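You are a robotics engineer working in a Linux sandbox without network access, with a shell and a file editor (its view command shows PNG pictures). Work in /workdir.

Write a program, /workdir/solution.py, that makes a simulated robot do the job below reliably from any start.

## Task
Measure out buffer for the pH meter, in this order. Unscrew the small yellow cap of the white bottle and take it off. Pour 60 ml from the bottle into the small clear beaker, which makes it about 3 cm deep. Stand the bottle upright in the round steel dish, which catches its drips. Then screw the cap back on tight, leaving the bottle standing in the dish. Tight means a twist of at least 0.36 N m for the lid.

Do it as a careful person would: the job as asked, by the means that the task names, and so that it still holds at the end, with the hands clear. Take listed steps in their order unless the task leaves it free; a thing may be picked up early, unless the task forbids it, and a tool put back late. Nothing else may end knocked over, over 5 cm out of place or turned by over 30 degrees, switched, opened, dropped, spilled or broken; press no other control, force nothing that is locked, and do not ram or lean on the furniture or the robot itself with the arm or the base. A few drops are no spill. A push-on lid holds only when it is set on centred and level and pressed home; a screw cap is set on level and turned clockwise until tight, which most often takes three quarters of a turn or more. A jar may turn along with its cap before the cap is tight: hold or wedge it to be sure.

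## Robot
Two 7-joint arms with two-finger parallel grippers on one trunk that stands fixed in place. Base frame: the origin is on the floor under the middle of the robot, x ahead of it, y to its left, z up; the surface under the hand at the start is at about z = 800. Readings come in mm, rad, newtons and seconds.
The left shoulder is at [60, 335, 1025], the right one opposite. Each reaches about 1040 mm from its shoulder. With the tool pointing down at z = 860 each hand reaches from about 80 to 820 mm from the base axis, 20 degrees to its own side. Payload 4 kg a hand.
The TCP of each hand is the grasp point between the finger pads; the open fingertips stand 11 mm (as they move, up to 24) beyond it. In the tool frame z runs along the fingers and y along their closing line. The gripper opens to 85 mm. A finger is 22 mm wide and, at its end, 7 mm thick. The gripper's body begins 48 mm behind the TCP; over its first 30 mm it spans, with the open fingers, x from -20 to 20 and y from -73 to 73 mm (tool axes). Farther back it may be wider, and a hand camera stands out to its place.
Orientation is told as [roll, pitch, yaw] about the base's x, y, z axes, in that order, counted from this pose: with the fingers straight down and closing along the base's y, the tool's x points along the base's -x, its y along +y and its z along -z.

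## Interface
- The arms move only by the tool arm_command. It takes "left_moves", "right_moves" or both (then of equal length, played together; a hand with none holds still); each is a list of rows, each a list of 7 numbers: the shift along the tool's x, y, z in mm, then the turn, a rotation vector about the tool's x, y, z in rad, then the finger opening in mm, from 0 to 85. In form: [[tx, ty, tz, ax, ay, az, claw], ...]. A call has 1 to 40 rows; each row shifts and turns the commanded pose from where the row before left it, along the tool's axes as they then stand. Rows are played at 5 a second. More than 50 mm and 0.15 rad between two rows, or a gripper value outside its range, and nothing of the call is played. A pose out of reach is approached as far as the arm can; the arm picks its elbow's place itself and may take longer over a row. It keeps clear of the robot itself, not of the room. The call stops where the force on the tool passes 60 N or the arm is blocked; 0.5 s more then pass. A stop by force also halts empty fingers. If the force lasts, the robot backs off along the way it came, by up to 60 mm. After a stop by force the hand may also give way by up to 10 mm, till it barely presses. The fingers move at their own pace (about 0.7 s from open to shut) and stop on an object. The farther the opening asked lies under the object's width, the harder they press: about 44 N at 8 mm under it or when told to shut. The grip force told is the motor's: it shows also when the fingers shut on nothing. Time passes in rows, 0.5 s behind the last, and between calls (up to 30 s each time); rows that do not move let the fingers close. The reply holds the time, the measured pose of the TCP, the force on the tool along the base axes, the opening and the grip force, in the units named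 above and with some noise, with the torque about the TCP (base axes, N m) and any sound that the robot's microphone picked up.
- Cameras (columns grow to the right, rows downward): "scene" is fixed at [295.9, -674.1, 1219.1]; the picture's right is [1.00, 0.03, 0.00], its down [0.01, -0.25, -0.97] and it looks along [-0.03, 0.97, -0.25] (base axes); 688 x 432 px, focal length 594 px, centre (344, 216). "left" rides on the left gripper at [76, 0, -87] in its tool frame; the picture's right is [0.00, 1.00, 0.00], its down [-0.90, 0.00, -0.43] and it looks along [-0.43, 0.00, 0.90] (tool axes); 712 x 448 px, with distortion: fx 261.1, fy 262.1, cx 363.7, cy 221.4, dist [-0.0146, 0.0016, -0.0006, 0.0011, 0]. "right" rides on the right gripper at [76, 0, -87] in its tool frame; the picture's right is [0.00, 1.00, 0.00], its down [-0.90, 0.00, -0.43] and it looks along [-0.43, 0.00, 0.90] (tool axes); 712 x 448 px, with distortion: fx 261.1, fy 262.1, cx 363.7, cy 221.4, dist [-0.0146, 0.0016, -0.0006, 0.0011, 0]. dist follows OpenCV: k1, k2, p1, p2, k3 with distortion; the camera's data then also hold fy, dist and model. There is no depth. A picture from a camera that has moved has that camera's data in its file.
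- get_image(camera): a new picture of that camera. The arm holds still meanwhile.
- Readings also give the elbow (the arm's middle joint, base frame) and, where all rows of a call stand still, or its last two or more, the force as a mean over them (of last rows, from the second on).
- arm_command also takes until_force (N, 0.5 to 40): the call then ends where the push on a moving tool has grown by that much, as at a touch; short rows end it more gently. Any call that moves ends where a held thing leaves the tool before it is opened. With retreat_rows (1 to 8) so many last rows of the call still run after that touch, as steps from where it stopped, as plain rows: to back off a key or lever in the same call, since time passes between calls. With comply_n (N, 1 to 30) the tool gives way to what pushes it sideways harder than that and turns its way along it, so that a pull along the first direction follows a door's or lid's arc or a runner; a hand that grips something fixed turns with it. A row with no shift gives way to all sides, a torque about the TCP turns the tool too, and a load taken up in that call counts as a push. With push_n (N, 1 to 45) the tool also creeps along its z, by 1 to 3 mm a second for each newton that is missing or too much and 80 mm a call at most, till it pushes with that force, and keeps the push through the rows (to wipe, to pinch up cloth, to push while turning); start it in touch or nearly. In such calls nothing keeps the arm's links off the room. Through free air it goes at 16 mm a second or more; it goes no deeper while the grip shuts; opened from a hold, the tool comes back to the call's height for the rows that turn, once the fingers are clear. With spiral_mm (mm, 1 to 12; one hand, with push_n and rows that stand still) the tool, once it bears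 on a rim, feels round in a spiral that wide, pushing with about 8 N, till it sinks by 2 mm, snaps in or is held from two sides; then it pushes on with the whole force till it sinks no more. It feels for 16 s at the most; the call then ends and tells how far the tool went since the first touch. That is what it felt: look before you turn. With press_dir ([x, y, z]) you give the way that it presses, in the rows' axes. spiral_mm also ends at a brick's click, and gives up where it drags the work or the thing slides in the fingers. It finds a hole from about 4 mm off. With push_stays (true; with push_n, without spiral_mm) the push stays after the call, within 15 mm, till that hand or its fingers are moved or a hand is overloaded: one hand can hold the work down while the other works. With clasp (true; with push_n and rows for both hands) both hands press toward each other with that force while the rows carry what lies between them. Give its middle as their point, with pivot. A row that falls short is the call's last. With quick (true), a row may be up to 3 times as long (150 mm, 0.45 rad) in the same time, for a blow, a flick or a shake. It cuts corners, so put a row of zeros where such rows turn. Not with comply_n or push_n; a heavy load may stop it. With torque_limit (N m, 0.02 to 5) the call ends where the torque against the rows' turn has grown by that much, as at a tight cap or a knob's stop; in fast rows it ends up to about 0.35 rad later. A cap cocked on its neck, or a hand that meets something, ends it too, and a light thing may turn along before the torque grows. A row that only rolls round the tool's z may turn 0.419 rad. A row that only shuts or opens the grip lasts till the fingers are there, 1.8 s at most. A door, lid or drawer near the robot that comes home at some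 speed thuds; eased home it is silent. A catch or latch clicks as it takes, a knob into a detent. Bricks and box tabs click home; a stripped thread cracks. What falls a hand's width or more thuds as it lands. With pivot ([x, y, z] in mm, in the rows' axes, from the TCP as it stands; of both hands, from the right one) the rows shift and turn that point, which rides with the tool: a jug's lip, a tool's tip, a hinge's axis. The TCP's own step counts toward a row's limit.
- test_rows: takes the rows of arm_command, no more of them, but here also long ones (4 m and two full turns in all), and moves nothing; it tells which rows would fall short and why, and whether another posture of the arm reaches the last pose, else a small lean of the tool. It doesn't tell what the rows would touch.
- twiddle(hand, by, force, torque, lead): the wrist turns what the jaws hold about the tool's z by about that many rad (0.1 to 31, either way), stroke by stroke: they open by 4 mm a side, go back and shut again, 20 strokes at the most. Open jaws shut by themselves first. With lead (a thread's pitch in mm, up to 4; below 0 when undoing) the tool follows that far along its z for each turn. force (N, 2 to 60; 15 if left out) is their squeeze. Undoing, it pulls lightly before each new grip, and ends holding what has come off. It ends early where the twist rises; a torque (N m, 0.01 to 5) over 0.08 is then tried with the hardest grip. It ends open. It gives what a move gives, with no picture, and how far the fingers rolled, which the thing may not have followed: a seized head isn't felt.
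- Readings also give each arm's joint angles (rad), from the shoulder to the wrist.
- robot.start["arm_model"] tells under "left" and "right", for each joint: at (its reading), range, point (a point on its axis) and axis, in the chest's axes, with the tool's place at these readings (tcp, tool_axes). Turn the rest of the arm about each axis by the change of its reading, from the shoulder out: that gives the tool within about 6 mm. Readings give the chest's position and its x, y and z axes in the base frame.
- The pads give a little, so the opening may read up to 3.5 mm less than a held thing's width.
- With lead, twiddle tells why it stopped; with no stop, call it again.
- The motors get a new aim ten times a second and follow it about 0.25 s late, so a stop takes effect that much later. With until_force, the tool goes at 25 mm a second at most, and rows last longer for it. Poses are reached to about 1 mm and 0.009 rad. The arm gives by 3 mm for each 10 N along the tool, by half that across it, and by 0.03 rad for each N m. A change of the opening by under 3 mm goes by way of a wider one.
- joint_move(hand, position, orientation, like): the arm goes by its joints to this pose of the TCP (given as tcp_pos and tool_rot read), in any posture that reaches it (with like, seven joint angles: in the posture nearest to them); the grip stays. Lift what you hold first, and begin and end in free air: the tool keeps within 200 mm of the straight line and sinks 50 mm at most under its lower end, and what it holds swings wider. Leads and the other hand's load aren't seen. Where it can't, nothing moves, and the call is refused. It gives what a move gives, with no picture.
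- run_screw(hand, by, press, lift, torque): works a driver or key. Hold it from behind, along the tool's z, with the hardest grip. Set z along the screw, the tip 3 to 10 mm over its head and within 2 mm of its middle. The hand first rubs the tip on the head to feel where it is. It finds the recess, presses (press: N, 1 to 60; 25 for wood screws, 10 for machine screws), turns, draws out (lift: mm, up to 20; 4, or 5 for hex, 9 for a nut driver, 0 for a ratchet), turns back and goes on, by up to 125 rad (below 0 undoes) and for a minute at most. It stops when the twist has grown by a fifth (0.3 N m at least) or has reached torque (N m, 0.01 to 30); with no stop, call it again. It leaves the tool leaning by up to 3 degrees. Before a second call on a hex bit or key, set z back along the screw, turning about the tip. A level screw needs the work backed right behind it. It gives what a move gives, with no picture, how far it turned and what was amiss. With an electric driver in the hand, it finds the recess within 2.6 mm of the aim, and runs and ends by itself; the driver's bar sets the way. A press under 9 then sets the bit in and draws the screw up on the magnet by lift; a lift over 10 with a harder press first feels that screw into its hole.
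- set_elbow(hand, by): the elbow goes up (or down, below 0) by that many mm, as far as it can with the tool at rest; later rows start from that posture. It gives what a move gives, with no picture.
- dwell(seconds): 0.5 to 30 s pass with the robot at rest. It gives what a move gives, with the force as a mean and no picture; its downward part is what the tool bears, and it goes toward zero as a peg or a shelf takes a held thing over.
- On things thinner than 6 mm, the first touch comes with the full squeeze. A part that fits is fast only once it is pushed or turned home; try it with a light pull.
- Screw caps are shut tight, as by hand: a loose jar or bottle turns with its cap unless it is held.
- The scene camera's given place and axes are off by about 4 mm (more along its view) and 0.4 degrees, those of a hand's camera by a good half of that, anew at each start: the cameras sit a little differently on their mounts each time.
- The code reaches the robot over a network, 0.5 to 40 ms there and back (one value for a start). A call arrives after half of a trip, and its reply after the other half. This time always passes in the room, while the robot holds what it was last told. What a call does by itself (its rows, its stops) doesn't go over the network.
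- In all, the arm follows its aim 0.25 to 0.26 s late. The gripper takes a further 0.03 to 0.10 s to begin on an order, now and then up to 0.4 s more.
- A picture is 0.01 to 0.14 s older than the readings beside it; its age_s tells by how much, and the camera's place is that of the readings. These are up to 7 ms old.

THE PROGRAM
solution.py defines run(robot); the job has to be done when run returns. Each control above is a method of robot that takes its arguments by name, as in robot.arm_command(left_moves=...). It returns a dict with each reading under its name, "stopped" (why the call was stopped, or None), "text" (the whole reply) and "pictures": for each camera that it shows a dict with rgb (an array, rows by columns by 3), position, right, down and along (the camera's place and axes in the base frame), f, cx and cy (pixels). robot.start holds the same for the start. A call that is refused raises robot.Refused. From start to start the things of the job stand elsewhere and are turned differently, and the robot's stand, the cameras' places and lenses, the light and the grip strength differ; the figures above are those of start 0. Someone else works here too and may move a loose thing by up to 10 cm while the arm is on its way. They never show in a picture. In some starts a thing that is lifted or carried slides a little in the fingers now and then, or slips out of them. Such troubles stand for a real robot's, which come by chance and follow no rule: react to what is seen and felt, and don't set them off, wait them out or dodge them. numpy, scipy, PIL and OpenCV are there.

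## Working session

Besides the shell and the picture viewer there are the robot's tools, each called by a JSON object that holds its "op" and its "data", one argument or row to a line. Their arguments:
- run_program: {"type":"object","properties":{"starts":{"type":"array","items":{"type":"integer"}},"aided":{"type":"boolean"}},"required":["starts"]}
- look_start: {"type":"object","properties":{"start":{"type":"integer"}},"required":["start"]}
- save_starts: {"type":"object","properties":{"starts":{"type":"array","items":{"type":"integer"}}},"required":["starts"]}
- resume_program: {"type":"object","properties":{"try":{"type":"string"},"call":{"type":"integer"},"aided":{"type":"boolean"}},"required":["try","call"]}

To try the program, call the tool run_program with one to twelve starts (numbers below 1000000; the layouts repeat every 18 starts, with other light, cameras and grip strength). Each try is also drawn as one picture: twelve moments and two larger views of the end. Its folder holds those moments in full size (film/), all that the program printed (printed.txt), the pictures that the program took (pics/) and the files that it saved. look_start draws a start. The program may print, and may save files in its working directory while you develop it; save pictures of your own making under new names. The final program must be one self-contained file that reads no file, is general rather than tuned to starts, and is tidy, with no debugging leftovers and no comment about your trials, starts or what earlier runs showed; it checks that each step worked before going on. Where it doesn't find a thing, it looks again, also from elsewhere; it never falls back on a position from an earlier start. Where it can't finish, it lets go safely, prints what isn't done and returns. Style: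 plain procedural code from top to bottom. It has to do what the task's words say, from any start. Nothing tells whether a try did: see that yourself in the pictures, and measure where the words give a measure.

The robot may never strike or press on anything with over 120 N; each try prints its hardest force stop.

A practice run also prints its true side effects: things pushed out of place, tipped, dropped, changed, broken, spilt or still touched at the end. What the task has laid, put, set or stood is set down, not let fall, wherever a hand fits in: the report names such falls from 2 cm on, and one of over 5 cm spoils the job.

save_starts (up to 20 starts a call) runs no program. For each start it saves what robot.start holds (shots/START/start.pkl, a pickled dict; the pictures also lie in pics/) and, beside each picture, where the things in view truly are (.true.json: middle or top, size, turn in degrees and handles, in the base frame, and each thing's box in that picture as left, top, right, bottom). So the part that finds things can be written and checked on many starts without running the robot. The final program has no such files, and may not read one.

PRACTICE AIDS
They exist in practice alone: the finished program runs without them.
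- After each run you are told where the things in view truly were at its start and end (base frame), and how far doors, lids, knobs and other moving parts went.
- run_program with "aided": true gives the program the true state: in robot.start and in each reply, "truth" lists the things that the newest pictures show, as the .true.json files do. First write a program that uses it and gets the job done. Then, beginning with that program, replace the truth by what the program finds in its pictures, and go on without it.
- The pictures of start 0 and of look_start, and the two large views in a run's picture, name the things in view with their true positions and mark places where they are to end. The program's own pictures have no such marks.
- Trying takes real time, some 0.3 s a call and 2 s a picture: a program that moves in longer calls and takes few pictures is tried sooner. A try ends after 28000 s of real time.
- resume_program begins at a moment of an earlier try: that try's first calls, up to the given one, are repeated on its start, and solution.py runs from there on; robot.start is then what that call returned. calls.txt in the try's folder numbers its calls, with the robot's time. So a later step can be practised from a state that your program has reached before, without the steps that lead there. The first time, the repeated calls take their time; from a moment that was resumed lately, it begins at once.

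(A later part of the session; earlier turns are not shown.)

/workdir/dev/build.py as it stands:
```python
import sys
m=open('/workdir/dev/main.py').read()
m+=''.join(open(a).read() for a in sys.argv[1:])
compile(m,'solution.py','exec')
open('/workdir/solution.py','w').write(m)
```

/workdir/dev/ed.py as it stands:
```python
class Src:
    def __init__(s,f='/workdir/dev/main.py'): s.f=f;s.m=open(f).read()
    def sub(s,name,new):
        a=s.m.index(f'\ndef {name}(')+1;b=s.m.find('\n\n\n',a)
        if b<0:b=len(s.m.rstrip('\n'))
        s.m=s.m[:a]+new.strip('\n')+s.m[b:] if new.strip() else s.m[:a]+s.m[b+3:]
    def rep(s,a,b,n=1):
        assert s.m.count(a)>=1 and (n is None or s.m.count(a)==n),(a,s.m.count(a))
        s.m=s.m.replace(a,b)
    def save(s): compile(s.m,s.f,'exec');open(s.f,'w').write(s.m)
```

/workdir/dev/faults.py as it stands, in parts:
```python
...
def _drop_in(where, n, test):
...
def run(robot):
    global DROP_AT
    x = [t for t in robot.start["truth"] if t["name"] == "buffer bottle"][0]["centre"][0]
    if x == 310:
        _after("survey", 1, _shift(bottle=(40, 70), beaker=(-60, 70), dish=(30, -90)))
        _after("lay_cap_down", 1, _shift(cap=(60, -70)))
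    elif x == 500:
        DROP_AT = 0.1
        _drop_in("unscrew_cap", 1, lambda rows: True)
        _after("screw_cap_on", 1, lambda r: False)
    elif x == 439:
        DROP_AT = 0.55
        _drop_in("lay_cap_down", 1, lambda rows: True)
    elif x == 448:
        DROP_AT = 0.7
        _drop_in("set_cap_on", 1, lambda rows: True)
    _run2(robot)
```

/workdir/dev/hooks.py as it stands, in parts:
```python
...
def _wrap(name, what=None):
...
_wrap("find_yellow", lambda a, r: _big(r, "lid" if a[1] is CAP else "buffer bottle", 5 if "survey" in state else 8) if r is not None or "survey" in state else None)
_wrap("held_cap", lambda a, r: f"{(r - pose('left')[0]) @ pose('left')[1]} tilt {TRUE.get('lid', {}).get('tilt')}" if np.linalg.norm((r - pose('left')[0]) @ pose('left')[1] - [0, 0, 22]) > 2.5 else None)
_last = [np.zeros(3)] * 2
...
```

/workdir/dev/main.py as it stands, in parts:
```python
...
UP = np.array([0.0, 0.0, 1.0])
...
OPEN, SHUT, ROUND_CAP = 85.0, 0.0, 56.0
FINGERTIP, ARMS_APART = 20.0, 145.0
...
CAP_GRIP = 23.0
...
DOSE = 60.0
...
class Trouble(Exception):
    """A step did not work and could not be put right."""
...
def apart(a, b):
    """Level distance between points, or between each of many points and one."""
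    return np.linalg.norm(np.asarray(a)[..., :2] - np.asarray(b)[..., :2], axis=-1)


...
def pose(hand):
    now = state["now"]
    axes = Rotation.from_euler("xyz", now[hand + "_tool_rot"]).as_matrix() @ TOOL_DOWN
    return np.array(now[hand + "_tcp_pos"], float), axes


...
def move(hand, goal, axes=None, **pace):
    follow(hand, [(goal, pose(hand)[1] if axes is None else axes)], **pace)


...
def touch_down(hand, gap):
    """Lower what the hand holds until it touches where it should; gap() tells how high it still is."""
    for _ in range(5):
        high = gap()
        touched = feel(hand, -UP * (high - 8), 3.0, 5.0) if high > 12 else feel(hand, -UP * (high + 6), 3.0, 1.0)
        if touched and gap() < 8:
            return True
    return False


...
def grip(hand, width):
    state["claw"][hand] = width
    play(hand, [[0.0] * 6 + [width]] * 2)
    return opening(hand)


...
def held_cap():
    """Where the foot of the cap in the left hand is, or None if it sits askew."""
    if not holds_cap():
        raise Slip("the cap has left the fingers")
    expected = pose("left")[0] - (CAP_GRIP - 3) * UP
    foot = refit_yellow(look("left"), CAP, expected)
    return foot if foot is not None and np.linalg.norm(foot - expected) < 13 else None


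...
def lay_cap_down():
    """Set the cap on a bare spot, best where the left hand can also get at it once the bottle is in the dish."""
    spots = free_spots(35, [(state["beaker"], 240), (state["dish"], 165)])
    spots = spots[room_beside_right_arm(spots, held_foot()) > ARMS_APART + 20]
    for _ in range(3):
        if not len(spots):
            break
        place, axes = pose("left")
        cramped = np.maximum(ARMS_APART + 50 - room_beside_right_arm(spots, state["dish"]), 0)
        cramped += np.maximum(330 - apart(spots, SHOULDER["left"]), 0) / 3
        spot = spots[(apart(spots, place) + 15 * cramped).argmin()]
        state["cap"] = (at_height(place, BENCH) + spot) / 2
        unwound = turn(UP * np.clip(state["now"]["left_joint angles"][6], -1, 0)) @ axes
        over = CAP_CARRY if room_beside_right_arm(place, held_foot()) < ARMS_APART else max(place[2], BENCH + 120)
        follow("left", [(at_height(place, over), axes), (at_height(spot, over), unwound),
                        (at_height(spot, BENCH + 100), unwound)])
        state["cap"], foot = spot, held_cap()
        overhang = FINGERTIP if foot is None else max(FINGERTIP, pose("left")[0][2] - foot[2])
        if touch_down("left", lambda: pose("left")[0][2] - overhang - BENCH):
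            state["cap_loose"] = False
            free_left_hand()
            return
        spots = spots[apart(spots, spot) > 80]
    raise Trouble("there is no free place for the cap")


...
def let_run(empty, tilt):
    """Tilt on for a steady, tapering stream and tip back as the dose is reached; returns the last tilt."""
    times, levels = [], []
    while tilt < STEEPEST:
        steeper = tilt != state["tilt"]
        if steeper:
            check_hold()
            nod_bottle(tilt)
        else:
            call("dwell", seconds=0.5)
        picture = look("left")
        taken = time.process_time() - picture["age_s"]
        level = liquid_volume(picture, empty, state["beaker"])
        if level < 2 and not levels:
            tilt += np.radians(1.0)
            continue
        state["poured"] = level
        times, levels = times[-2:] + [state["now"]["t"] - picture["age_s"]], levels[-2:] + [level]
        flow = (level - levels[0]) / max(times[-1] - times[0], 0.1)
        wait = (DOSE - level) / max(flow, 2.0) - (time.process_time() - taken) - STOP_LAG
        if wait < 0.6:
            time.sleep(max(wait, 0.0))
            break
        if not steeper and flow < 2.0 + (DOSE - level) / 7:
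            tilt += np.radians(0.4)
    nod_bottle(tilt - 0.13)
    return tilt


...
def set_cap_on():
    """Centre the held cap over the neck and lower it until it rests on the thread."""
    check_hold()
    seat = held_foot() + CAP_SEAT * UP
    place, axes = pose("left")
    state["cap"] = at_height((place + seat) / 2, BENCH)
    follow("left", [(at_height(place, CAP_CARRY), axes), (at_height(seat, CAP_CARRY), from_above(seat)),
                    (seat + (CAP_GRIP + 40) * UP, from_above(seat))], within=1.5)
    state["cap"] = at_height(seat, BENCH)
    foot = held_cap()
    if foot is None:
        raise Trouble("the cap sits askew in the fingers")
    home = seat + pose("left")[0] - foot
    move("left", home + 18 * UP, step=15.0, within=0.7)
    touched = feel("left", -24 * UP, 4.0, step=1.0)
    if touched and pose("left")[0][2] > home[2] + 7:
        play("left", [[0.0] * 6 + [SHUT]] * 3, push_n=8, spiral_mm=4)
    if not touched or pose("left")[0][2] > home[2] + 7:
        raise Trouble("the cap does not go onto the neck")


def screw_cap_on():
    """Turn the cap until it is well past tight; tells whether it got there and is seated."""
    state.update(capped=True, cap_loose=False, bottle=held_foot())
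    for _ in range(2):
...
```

```bash
cd /workdir/dev && cp main.py main_014.py && python3 - <<'E'
from ed import Src
s=Src()
s.rep("""        if not steeper and flow < 2.0 + (DOSE - level) / 7:
            tilt += np.radians(0.4)
""","""        if not steeper and flow < 2.0 + (DOSE - level) / 7:
            if level > DOSE - 2.5:
                break
            tilt += np.radians(np.interp(DOSE - level, [6, 20], [0.25, 0.4]))
""")
s.save()
h=open('hooks.py').read()
h=h.replace("""_wrap("held_cap", lambda a, r: f"{(r""","""_wrap("held_cap", lambda a, r: "askew" if r is None else f"{(r""")
open('hooks.py','w').write(h)
E
cd .. && python3 dev/build.py dev/hooks.py dev/faults.py && grep -n "level > DOSE" solution.py
```

```text
928:            if level > DOSE - 2.5:
```

{"op": "run_program", "data": {
  "starts": [3],
  "aided": true
}}

```text
start 3: the program ran to its end; ended at 143 s after 93 calls; force stops 0; side effects: none; picture: runs/015_start3/film.png
truly, at the start (base frame, mm): buffer bottle middle [500.0, -74.0, 894.0], turned -28.0 degrees; beaker middle [508.0, -248.0, 835.0], turned 172.0 degrees; catch dish middle [448.0, 295.0, 823.0], turned 62.0 degrees; lid middle [500.0, -74.0, 983.0], turned -28.0 degrees; brass eyelet middle [650.0, -220.0, 802.0], turned 90.0 degrees; brass eyelet middle [650.0, -130.0, 802.0], turned 90.0 degrees; brass eyelet middle [680.0, -175.0, 802.0], turned 90.0 degrees; leather tab middle [640.0, -330.0, 802.0], turned -90.0 degrees; shoulder pad middle [690.0, 213.0, 806.0]; leather tab middle [710.0, -330.0, 802.0], turned -90.0 degrees; shoulder pad middle [690.0, 23.0, 806.0]
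truly, at the end (base frame, mm): buffer bottle middle [500.0, -73.0, 894.0], turned -28.0 degrees; beaker middle [508.0, -248.0, 835.0], turned 172.0 degrees; catch dish middle [448.0, 295.0, 823.0], turned 62.0 degrees; brass eyelet middle [650.0, -130.0, 802.0], turned 90.0 degrees; brass eyelet middle [650.0, -220.0, 802.0], turned 90.0 degrees; brass eyelet middle [680.0, -175.0, 802.0], turned 90.0 degrees; leather tab middle [640.0, -330.0, 802.0], turned -90.0 degrees; lid middle [377.0, 509.0, 808.0], turned 84.0 degrees; leather tab middle [710.0, -330.0, 802.0], turned -90.0 degrees; shoulder pad middle [690.0, 23.0, 806.0]; tread block middle [680.0, -460.0, 806.0], turned -87.0 degrees
truly, parts that move: needle detector sense dial turns from 0 (shut) to 60 (open) degrees: 0 at the start, 0 to 0 on the way, 0 at the end; eyelet press ram slides from 0 (shut) to 42 (open) mm: -0 at the start, -0 to -0 on the way, -0 at the end
[0] t=0.0 survey
[9] t=8.4 grip_bottle
   [28] t=29.6 held_at [  0.83  -0.   108.94] open 78.6 tilt 0
[28] t=29.6 unscrew_cap
   [36] twiddle dz 8.3  -4.904 strokes: 3 stopped: it has come off its thread and i
FAULT drop at [ 499.5  -75.5 1013.7]
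Trouble: dropped on purpose
[38] t=63.9 recover
[38] t=63.9 lay_cap_down
   [40] held_cap askew
   [47] held_cap askew
   [54] held_cap askew
Trouble: there is no free place for the cap
[59] t=96.7 recover
[59] t=96.7 lay_cap_down
   [61] held_cap askew
   [68] held_cap askew
   [75] held_cap askew
Trouble: there is no free place for the cap
[80] t=124.2 recover
[80] t=124.2 lay_cap_down
   [82] held_cap askew
   [88] slip at 135.8 L [362.8, 502.5, 897.7] R [499.6, -73.7, 909.7] ['stopped in row 6 (left hand): the held thing left the tool; the commanded pose is now the measured one']
Trouble: stopped in row 6 (left hand): the held thing left the tool; the commanded pose is now the measured one
[88] t=135.8 release_bottle
Not done: taking the cap off, pouring, capping the bottle, leaving it in the dish
```

```bash
cd /workdir && cat dev/t14.py; ls runs/015_start3 | head -50; sed -n 36,62p runs/015_start3/calls.txt | cut -c1-220
```

```text
from D import *
from main import *
R='../runs/'+sys.argv[1]+'/'
a,b=int(sys.argv[2]),int(sys.argv[3])
ims=[]
for f in sorted(glob.glob(R+'s*_*.pkl')):
    n=int(f.split('/')[-1][1:4])
    if a<=n<=b:
        d=snap(f);S=d['S'];print(n,d['cam'],d['where'][-3:],S['left_tcp_pos'],S['left_tool_rot'],S['left_opening'],d['true'].get('lid'))
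        im=d['p']['rgb'].copy();cv2.putText(im,str(n),(5,25),0,0.8,(255,0,0),2);ims.append(im)
while len(ims)%2: ims.append(ims[0]*0)
cv2.imwrite('../pics/m.png',np.vstack([np.hstack(ims[i:i+2]) for i in range(0,len(ims),2)])[...,::-1])
calls.txt
film
film.png
pics
printed.txt
s002_right.pkl
s004_left.pkl
s007_right.pkl
s009_left.pkl
s013_right.pkl
s015_right.pkl
s019_right.pkl
s023_right.pkl
s026_right.pkl
s028_right.pkl
s031_left.pkl
s040_left.pkl
s047_left.pkl
s054_left.pkl
s061_left.pkl
s068_left.pkl
s075_left.pkl
s082_left.pkl
solution.py
state028.pkl
state038.pkl
state059.pkl
state080.pkl
36 60.3 s twiddle
37 61.0 s arm_command
38 62.4 s arm_command
39 63.9 s arm_command
40 67.9 s arm_command
41 67.9 s get_image
42 71.6 s arm_command
43 72.6 s arm_command
44 73.5 s arm_command
45 74.5 s arm_command
46 75.4 s arm_command
47 78.5 s arm_command
48 78.5 s get_image
49 82.1 s arm_command
50 83.0 s arm_command
51 84.0 s arm_command
52 84.9 s arm_command
53 85.8 s arm_command
54 89.3 s arm_command
55 89.3 s get_image
56 93.0 s arm_command
57 93.9 s arm_command
58 94.9 s arm_command
59 95.8 s arm_command
60 96.7 s arm_command
61 98.3 s arm_command
62 98.3 s get_image
```

View /workdir/runs/015_start3/film.png

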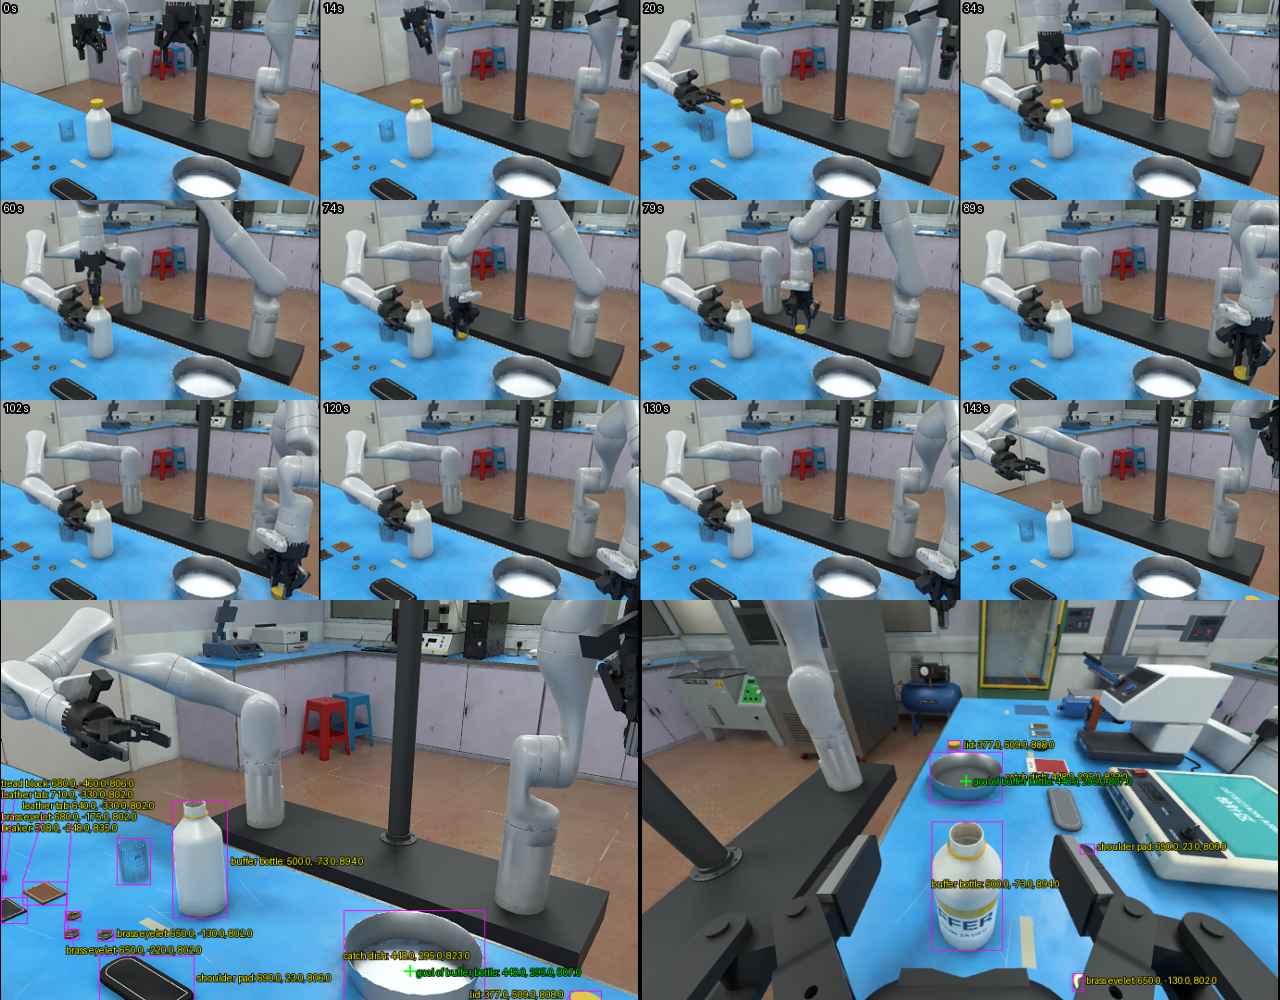

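```bash
cd /workdir/dev && python3 t14.py 015_start3 40 47
```

```text
40 left ['g', 'held_cap', 'look'] [339.4, -31.7, 903.0] [0.005, -0.009, -1.829] 39.0 {'name': 'lid', 'centre': [340.0, -30.0, 876.0], 'size': [40.0, 40.0, 16.0], 'yaw': -167.0, 'tilt': 1, 'foot_top_z': [867.0, 884.0]}
47 left ['g', 'held_cap', 'look'] [340.8, 62.2, 896.9] [0.007, -0.009, -2.831] 39.0 {'name': 'lid', 'centre': [342.0, 63.0, 869.0], 'size': [40.0, 40.0, 16.0], 'yaw': 136.0, 'tilt': 1, 'foot_top_z': [861.0, 878.0]}
```

View /workdir/pics/m.png

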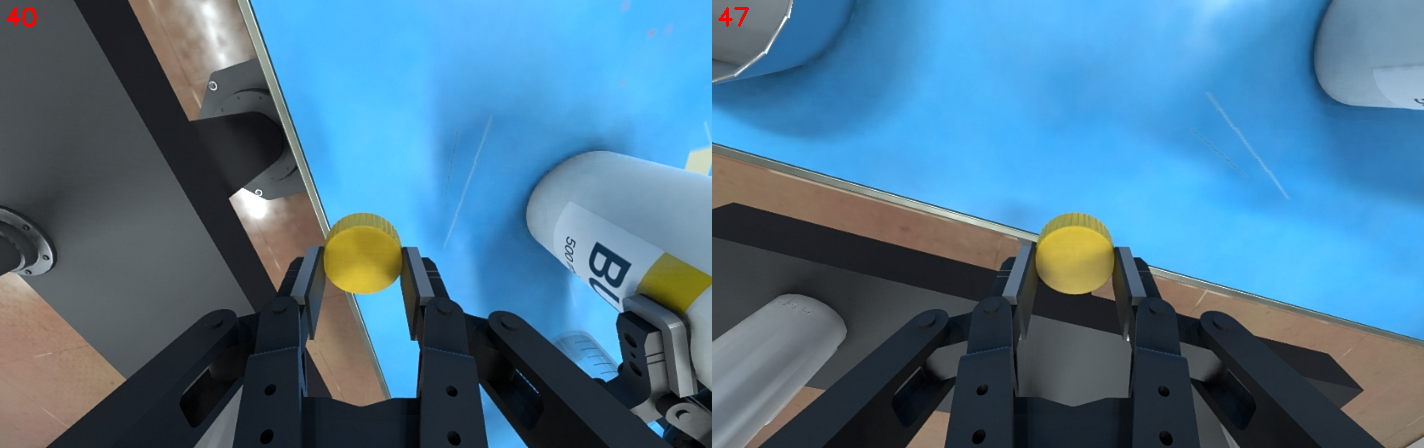

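```bash
cd /workdir/dev && python3 - <<'E'
from ed import Src
s=Src()
s.rep("""    return foot if foot is not None and np.linalg.norm(foot - expected) < 13 else None
""","""    return foot if foot is not None and apart(foot, expected) < 13 and abs(foot[2] - expected[2]) < 20 else None
""")
s.rep("""        touched = feel(hand, -UP * (high - 8), 3.0, 5.0) if high > 12 else feel(hand, -UP * (high + 6), 3.0, 1.0)
""","""        way, step = (high - 8, 5.0) if high > 12 else (max(high, 0) + 6, 1.0)
        touched = feel(hand, -UP * way, 3.0, step)
""")
s.rep("""        overhang = FINGERTIP if foot is None else max(FINGERTIP, pose("left")[0][2] - foot[2])
""","""        overhang = FINGERTIP + 14 if foot is None else max(FINGERTIP, pose("left")[0][2] - foot[2])
""")
s.rep("""        raise Trouble("the cap does not go onto the neck")
""","""        raise Trouble("the cap does not go onto the neck")
    slid = home[2] - seat[2] - CAP_GRIP
    if slid > 4:
        grip("left", ROUND_CAP)
        move("left", pose("left")[0] - slid * UP, step=5.0, within=1.5)
""")
s.save()
f=open('faults.py').read()
f=f.replace("""    elif x == 439:
        DROP_AT = 0.55
        _drop_in("lay_cap_down", 1, lambda rows: True)
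""","""    elif x == 439:
        global feel
        _feel = feel
        def feel(hand, shift, force, step=1.5):
            if force == 8.0:
                print("FAULT shallow grip")
                shift = shift + 12 * UP
            return _feel(hand, shift, force, step)
""")
open('faults.py','w').write(f)
E
cd .. && python3 dev/build.py dev/hooks.py dev/faults.py
```

```text
(no output)
```

{"op": "run_program", "data": {
  "starts": [3,9],
  "aided": true
}}

```text
start 3: the program ran to its end; ended at 339 s after 196 calls; force stops 0; side effects: none; picture: runs/016_start3/film.png
truly, at the start (base frame, mm): buffer bottle middle [500.0, -74.0, 894.0], turned -28.0 degrees; beaker middle [508.0, -248.0, 835.0], turned 172.0 degrees; catch dish middle [448.0, 295.0, 823.0], turned 62.0 degrees; lid middle [500.0, -74.0, 983.0], turned -28.0 degrees; brass eyelet middle [650.0, -220.0, 802.0], turned 90.0 degrees; brass eyelet middle [650.0, -130.0, 802.0], turned 90.0 degrees; brass eyelet middle [680.0, -175.0, 802.0], turned 90.0 degrees; leather tab middle [640.0, -330.0, 802.0], turned -90.0 degrees; shoulder pad middle [690.0, 213.0, 806.0]; leather tab middle [710.0, -330.0, 802.0], turned -90.0 degrees; shoulder pad middle [690.0, 23.0, 806.0]
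truly, at the end (base frame, mm): buffer bottle middle [439.0, 303.0, 898.0], turned -24.0 degrees; beaker middle [508.0, -248.0, 835.0], turned 172.0 degrees; catch dish middle [448.0, 295.0, 823.0], turned 62.0 degrees; lid middle [439.0, 303.0, 987.0], turned -54.0 degrees; shoulder pad middle [690.0, 213.0, 806.0]; shoulder pad middle [690.0, 23.0, 806.0]; shade card middle [680.0, 410.0, 802.0], turned -90.0 degrees; needle detector power switch middle [867.0, 294.0, 867.0], turned to -7.0 degrees (shut -7.0, open 7.0)
truly, parts that move: needle detector sense dial turns from 0 (shut) to 60 (open) degrees: 0 at the start, 0 to 0 on the way, 0 at the end; eyelet press ram slides from 0 (shut) to 42 (open) mm: -0 at the start, -0 to -0 on the way, -0 at the end; needle detector power switch turns from -7 (shut) to 7 (open) degrees: -7 at the start, -7 to -7 on the way, -7 at the end
[0] t=0.0 survey
[9] t=8.3 grip_bottle
   [28] t=28.3 held_at [ -0.18  -0.   110.11] open 78.6 tilt 0
[28] t=28.3 unscrew_cap
   [36] twiddle dz 8.4  -4.904 strokes: 3 stopped: it has come off its thread and i
FAULT drop at [ 497.8  -73.  1013.7]
Trouble: dropped on purpose
[38] t=60.9 recover
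[38] t=60.9 lay_cap_down
   [41] held_cap [-1.99  0.23 34.29] tilt 1
[46] t=85.8 unscrew_cap
[46] t=85.8 pour
78.0:0 79.0:0 80.0:0 81.0:0 82.0:12 82.0:19 82.4:27 82.4:32 82.4:36 82.8:42 82.8:49 82.8:54 82.8:57 75.4:62 [100] t=120.4 stand_in_dish
   [122] t=147.7 held_at [  0.13  -0.   110.3 ] open 76.7 tilt 0
[123] t=147.7 pick_up_cap
[137] t=162.9 set_cap_on
   [141] held_cap [-0.2   0.3  11.46] tilt 0
[146] t=174.8 screw_cap_on
   [147] twiddle dz -2.4  4.241 strokes: 4 stopped: the twist at the wrist rose to th
   [150] cap_gap -0.9121777933356037
FAULT after screw_cap_on
[150] t=215.3 unscrew_cap
   [155] twiddle dz 8.0  -5.428 strokes: 3 stopped: it has come off its thread and i
[156] t=245.2 lay_cap_down
   [159] held_cap [ 0.54 -0.33 16.45] tilt 0
[164] t=270.6 pick_up_cap
[178] t=282.4 set_cap_on
[186] t=292.4 screw_cap_on
   [187] twiddle dz -2.2  4.241 strokes: 4 stopped: the twist at the wrist rose to th
   [190] cap_gap -1.061647684476246
[190] t=332.4 release_bottle
Done: about 62 ml poured, and the bottle stands capped in the dish

start 9: the program ran to its end; ended at 222 s after 149 calls; force stops 0; side effects: none; picture: runs/016_start9/film.png
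truly, at the start (base frame, mm): buffer bottle middle [439.0, -11.0, 894.0], turned -17.0 degrees; beaker middle [281.0, -132.0, 835.0], turned -83.0 degrees; catch dish middle [423.0, 334.0, 823.0], turned -54.0 degrees; lid middle [439.0, -11.0, 983.0], turned -17.0 degrees; brass eyelet middle [600.0, -130.0, 802.0], turned 90.0 degrees; brass eyelet middle [600.0, -220.0, 802.0], turned 90.0 degrees; brass eyelet middle [630.0, -175.0, 802.0], turned 90.0 degrees; leather tab middle [590.0, -330.0, 802.0], turned -90.0 degrees; shoulder pad middle [640.0, 23.0, 806.0]; leather tab middle [660.0, -330.0, 802.0], turned -90.0 degrees; eyelet press ram middle [820.0, -220.0, 937.0], slid to -0.0 (shut 0.0, open 42.0)
truly, at the end (base frame, mm): buffer bottle middle [425.0, 337.0, 898.0], turned -15.0 degrees; beaker middle [281.0, -132.0, 835.0], turned -83.0 degrees; catch dish middle [423.0, 334.0, 823.0], turned -54.0 degrees; lid middle [425.0, 337.0, 987.0], turned -5.0 degrees; shoulder pad middle [640.0, 213.0, 806.0]; shade card middle [630.0, 410.0, 802.0], turned -90.0 degrees; shoulder pad middle [640.0, 23.0, 806.0]; needle detector power switch middle [817.0, 293.0, 867.0], turned to -7.0 degrees (shut -7.0, open 7.0); calibration tile middle [620.0, 540.0, 806.0], turned 90.0 degrees
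truly, parts that move: eyelet press ram slides from 0 (shut) to 42 (open) mm: -0 at the start, -0 to -0 on the way, -0 at the end; needle detector sense dial turns from 0 (shut) to 60 (open) degrees: 0 at the start, 0 to 0 on the way, 0 at the end; needle detector power switch turns from -7 (shut) to 7 (open) degrees: -7 at the start, -7 to -7 on the way, -7 at the end; colour meter read button slides from 0 (shut) to 3 (open) mm: -0 at the start, -0 to -0 on the way, -0 at the end
[0] t=0.0 survey
[8] t=7.5 grip_bottle
   [27] t=28.2 held_at [  1.89  -0.   107.93] open 78.7 tilt 0
[27] t=28.2 unscrew_cap
   [33] twiddle dz 9.0  -5.253 strokes: 3 stopped: it has come off its thread and i
[34] t=58.4 lay_cap_down
[41] t=83.8 pour
78.0:0 79.0:0 80.0:0 81.0:0 82.0:13 82.0:19 82.4:23 82.4:34 82.4:42 82.4:48 82.4:48 82.7:51 82.7:52 83.0:53 83.0:61 75.5:62 [100] t=123.5 stand_in_dish
[120] t=147.5 pick_up_cap
FAULT shallow grip
[131] t=159.3 set_cap_on
   [135] held_cap [-0.41 -0.5  32.89] tilt 0
   [138] t=172.0 arm_command stopped=stopped in row 3 (left hand): it sank and bears again, or is held from two  []
[140] t=174.1 screw_cap_on
   [141] twiddle dz -1.7  4.241 strokes: 4 stopped: the twist at the wrist rose to th
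   [144] cap_gap -0.7859671582958497
[144] t=216.0 release_bottle
Done: about 62 ml poured, and the bottle stands capped in the dish
```

```bash
cd /workdir/dev && python3 t14.py 016_start3 118 160 | cut -c1-260; sed -n 123,150p ../runs/016_start3/calls.txt | tr '\n' ';'
```

```text
119 right ['stand_in_dish', 'stand_bottle', 'look'] [448.9, 355.9, 1160.8] [-0.004, 0.0, 1.355] 56.4 {'name': 'lid', 'centre': [339.0, -30.0, 808.0], 'size': [40.0, 40.0, 16.0], 'yaw': -158.0, 'tilt': 0, 'foot_top_z': [800.0, 816.0]}
122 right ['g', 'check_hold', 'look'] [448.9, 355.9, 1160.8] [-0.004, 0.0, 1.355] 56.4 {'name': 'lid', 'centre': [339.0, -30.0, 808.0], 'size': [40.0, 40.0, 16.0], 'yaw': -158.0, 'tilt': 0, 'foot_top_z': [800.0, 816.0]}
123 left ['stand_in_dish', 'over_dish', 'look'] [448.9, 355.9, 1160.8] [-0.004, 0.0, 1.355] 56.4 {'name': 'lid', 'centre': [339.0, -30.0, 808.0], 'size': [40.0, 40.0, 16.0], 'yaw': -158.0, 'tilt': 0, 'foot_top_z': [800.0, 816.0]}
127 left ['g', 'pick_up_cap', 'look'] [340.1, -30.7, 1070.3] [0.002, 0.002, 0.385] 56.4 {'name': 'lid', 'centre': [339.0, -30.0, 808.0], 'size': [40.0, 40.0, 16.0], 'yaw': -158.0, 'tilt': 0, 'foot_top_z': [800.0, 816.0]}
132 left ['g', 'pick_up_cap', 'look'] [338.4, -27.5, 920.2] [0.002, 0.002, 0.385] 56.4 {'name': 'lid', 'centre': [339.0, -30.0, 808.0], 'size': [40.0, 40.0, 16.0], 'yaw': -158.0, 'tilt': 0, 'foot_top_z': [800.0, 816.0]}
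135 left ['g', 'pick_up_cap', 'look'] [338.2, -29.3, 864.9] [-0.002, 0.002, 0.386] 56.4 {'name': 'lid', 'centre': [339.0, -30.0, 808.0], 'size': [40.0, 40.0, 16.0], 'yaw': -158.0, 'tilt': 0, 'foot_top_z': [800.0, 816.0]}
138 right ['g', 'check_hold', 'look'] [337.5, -27.6, 822.5] [0.0, 0.002, 0.386] 39.1 {'name': 'lid', 'centre': [338.0, -27.0, 808.0], 'size': [40.0, 40.0, 16.0], 'yaw': -158.0, 'tilt': 0, 'foot_top_z': [800.0, 816.0]}
141 left ['g', 'held_cap', 'look'] [440.0, 302.3, 1042.6] [-0.002, -0.002, 1.215] 39.1 {'name': 'lid', 'centre': [440.0, 303.0, 1037.0], 'size': [40.0, 40.0, 16.0], 'yaw': -111.0, 'tilt': 0, 'foot_top_z': [1029.0, 1046.0]}
150 right ['g', 'cap_gap', 'look'] [442.1, 304.5, 1071.9] [0.005, 0.005, 2.827] 55.5 {'name': 'lid', 'centre': [440.0, 303.0, 987.0], 'size': [40.0, 40.0, 16.0], 'yaw': -21.0, 'tilt': 0, 'foot_top_z': [979.0, 996.0]}
152 left ['g', 'unscrew_cap', 'look'] [439.0, 301.5, 1068.1] [0.003, -0.002, 1.216] 56.1 {'name': 'lid', 'centre': [440.0, 303.0, 987.0], 'size': [40.0, 40.0, 16.0], 'yaw': -21.0, 'tilt': 0, 'foot_top_z': [979.0, 996.0]}
159 left ['g', 'held_cap', 'look'] [380.0, 479.4, 900.5] [0.002, 0.002, -0.641] 38.9 {'name': 'lid', 'centre': [379.0, 480.0, 890.0], 'size': [40.0, 40.0, 16.0], 'yaw': -115.0, 'tilt': 0, 'foot_top_z': [882.0, 898.0]}
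123 147.7 s get_image;124 147.8 s get_image;125 151.4 s arm_command;126 152.3 s arm_command;127 153.1 s arm_command;128 153.1 s get_image;129 154.5 s arm_command;130 156.0 s arm_command;131 156.7 s arm_command;132 157.4 s arm_command;133 157.4 s get_image;134 158.4 s arm_command;135 159.2 s arm_command;136 159.2 s get_image;137 161.6 s arm_command;138 162.9 s arm_command;139 162.9 s get_image;140 167.1 s arm_command;141 167.8 s arm_command;142 167.8 s get_image;143 169.0 s arm_command;144 169.8 s arm_command;145 170.5 s arm_command;146 171.2 s arm_command;147 174.8 s arm_command;148 213.0 s twiddle;149 214.4 s arm_command;150 215.3 s arm_command;
```

View /workdir/pics/m.png

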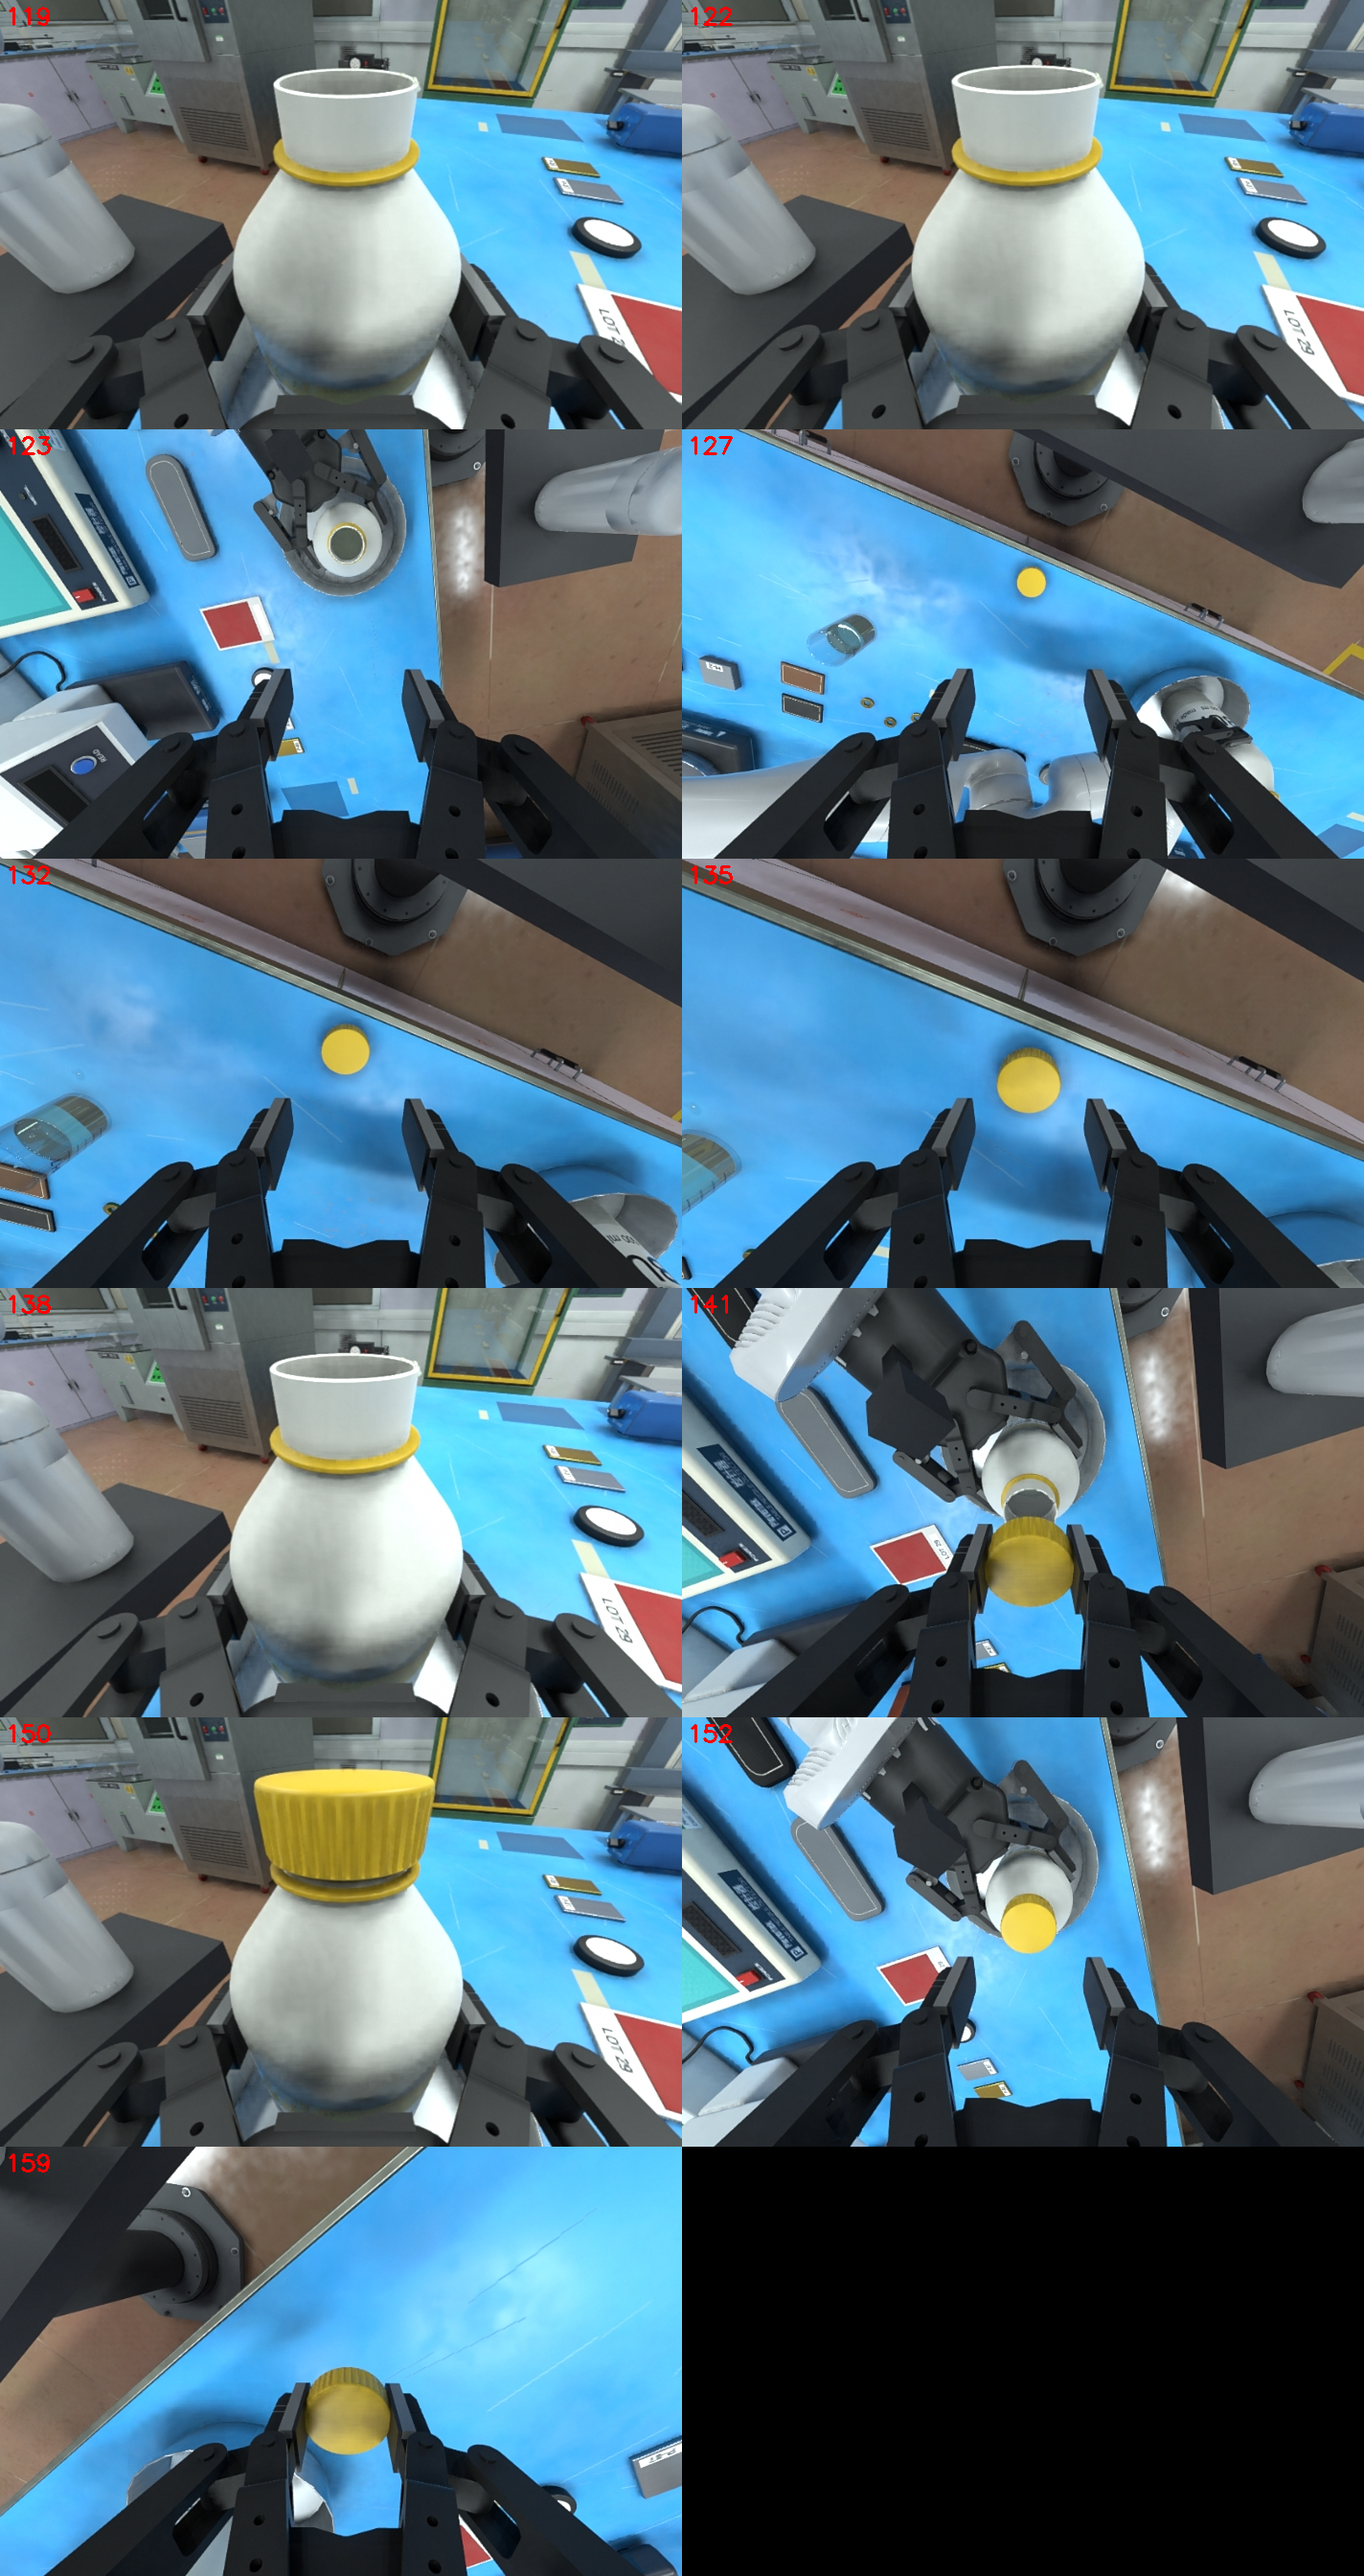

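```bash
cd /workdir/dev && python3 - <<'E'
from ed import Src
s=Src()
s.rep("""    slid = home[2] - seat[2] - CAP_GRIP
    if slid > 4:
        grip("left", ROUND_CAP)
        move("left", pose("left")[0] - slid * UP, step=5.0, within=1.5)
""","""    if abs(home[2] - seat[2] - CAP_GRIP) > 5:
        grip("left", ROUND_CAP)
        move("left", seat + (CAP_GRIP + 1) * UP, step=5.0, within=1.5)
""")
s.rep('''    """Centre the held cap over the neck and lower it until it rests on the thread."""''',
      '''    """Centre the held cap over the neck and lower it onto the thread; one that has slid is gripped anew."""''')
s.save()
E
cd .. && python3 dev/build.py && python3 -m pyflakes solution.py 2>&1 | head; python3 - <<'E'
import ast,re
src=open('/workdir/solution.py').read()
t=ast.parse(src)
names=[]
for n in t.body:
    if isinstance(n,(ast.FunctionDef,ast.ClassDef)): names.append(n.name)
    if isinstance(n,ast.Assign):
        for x in ast.walk(n.targets[0]):
            if isinstance(x,ast.Name): names.append(x.id)
print([n for n in names if len(re.findall(r'\b'+n+r'\b',src))<2])
print(max(len(l) for l in src.splitlines()), len(src.splitlines()))
print(re.findall(r'truth|open\(|pickle|print\(.*',src))
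E
```

```text
python3.13: No module named pyflakes
['run']
124 1100
['print(f"Trouble: {trouble}")', 'print(f"Trouble while letting go: {trouble}")', 'print("Not done: " + ", ".join(name for _, name in steps))', 'print(f"Not done: the beaker holds about {state[\'poured\']:.0f} ml instead of {DOSE:.0f}")', 'print(f"Done: about {state[\'poured\']:.0f} ml poured, and the bottle stands capped in the dish")']
```

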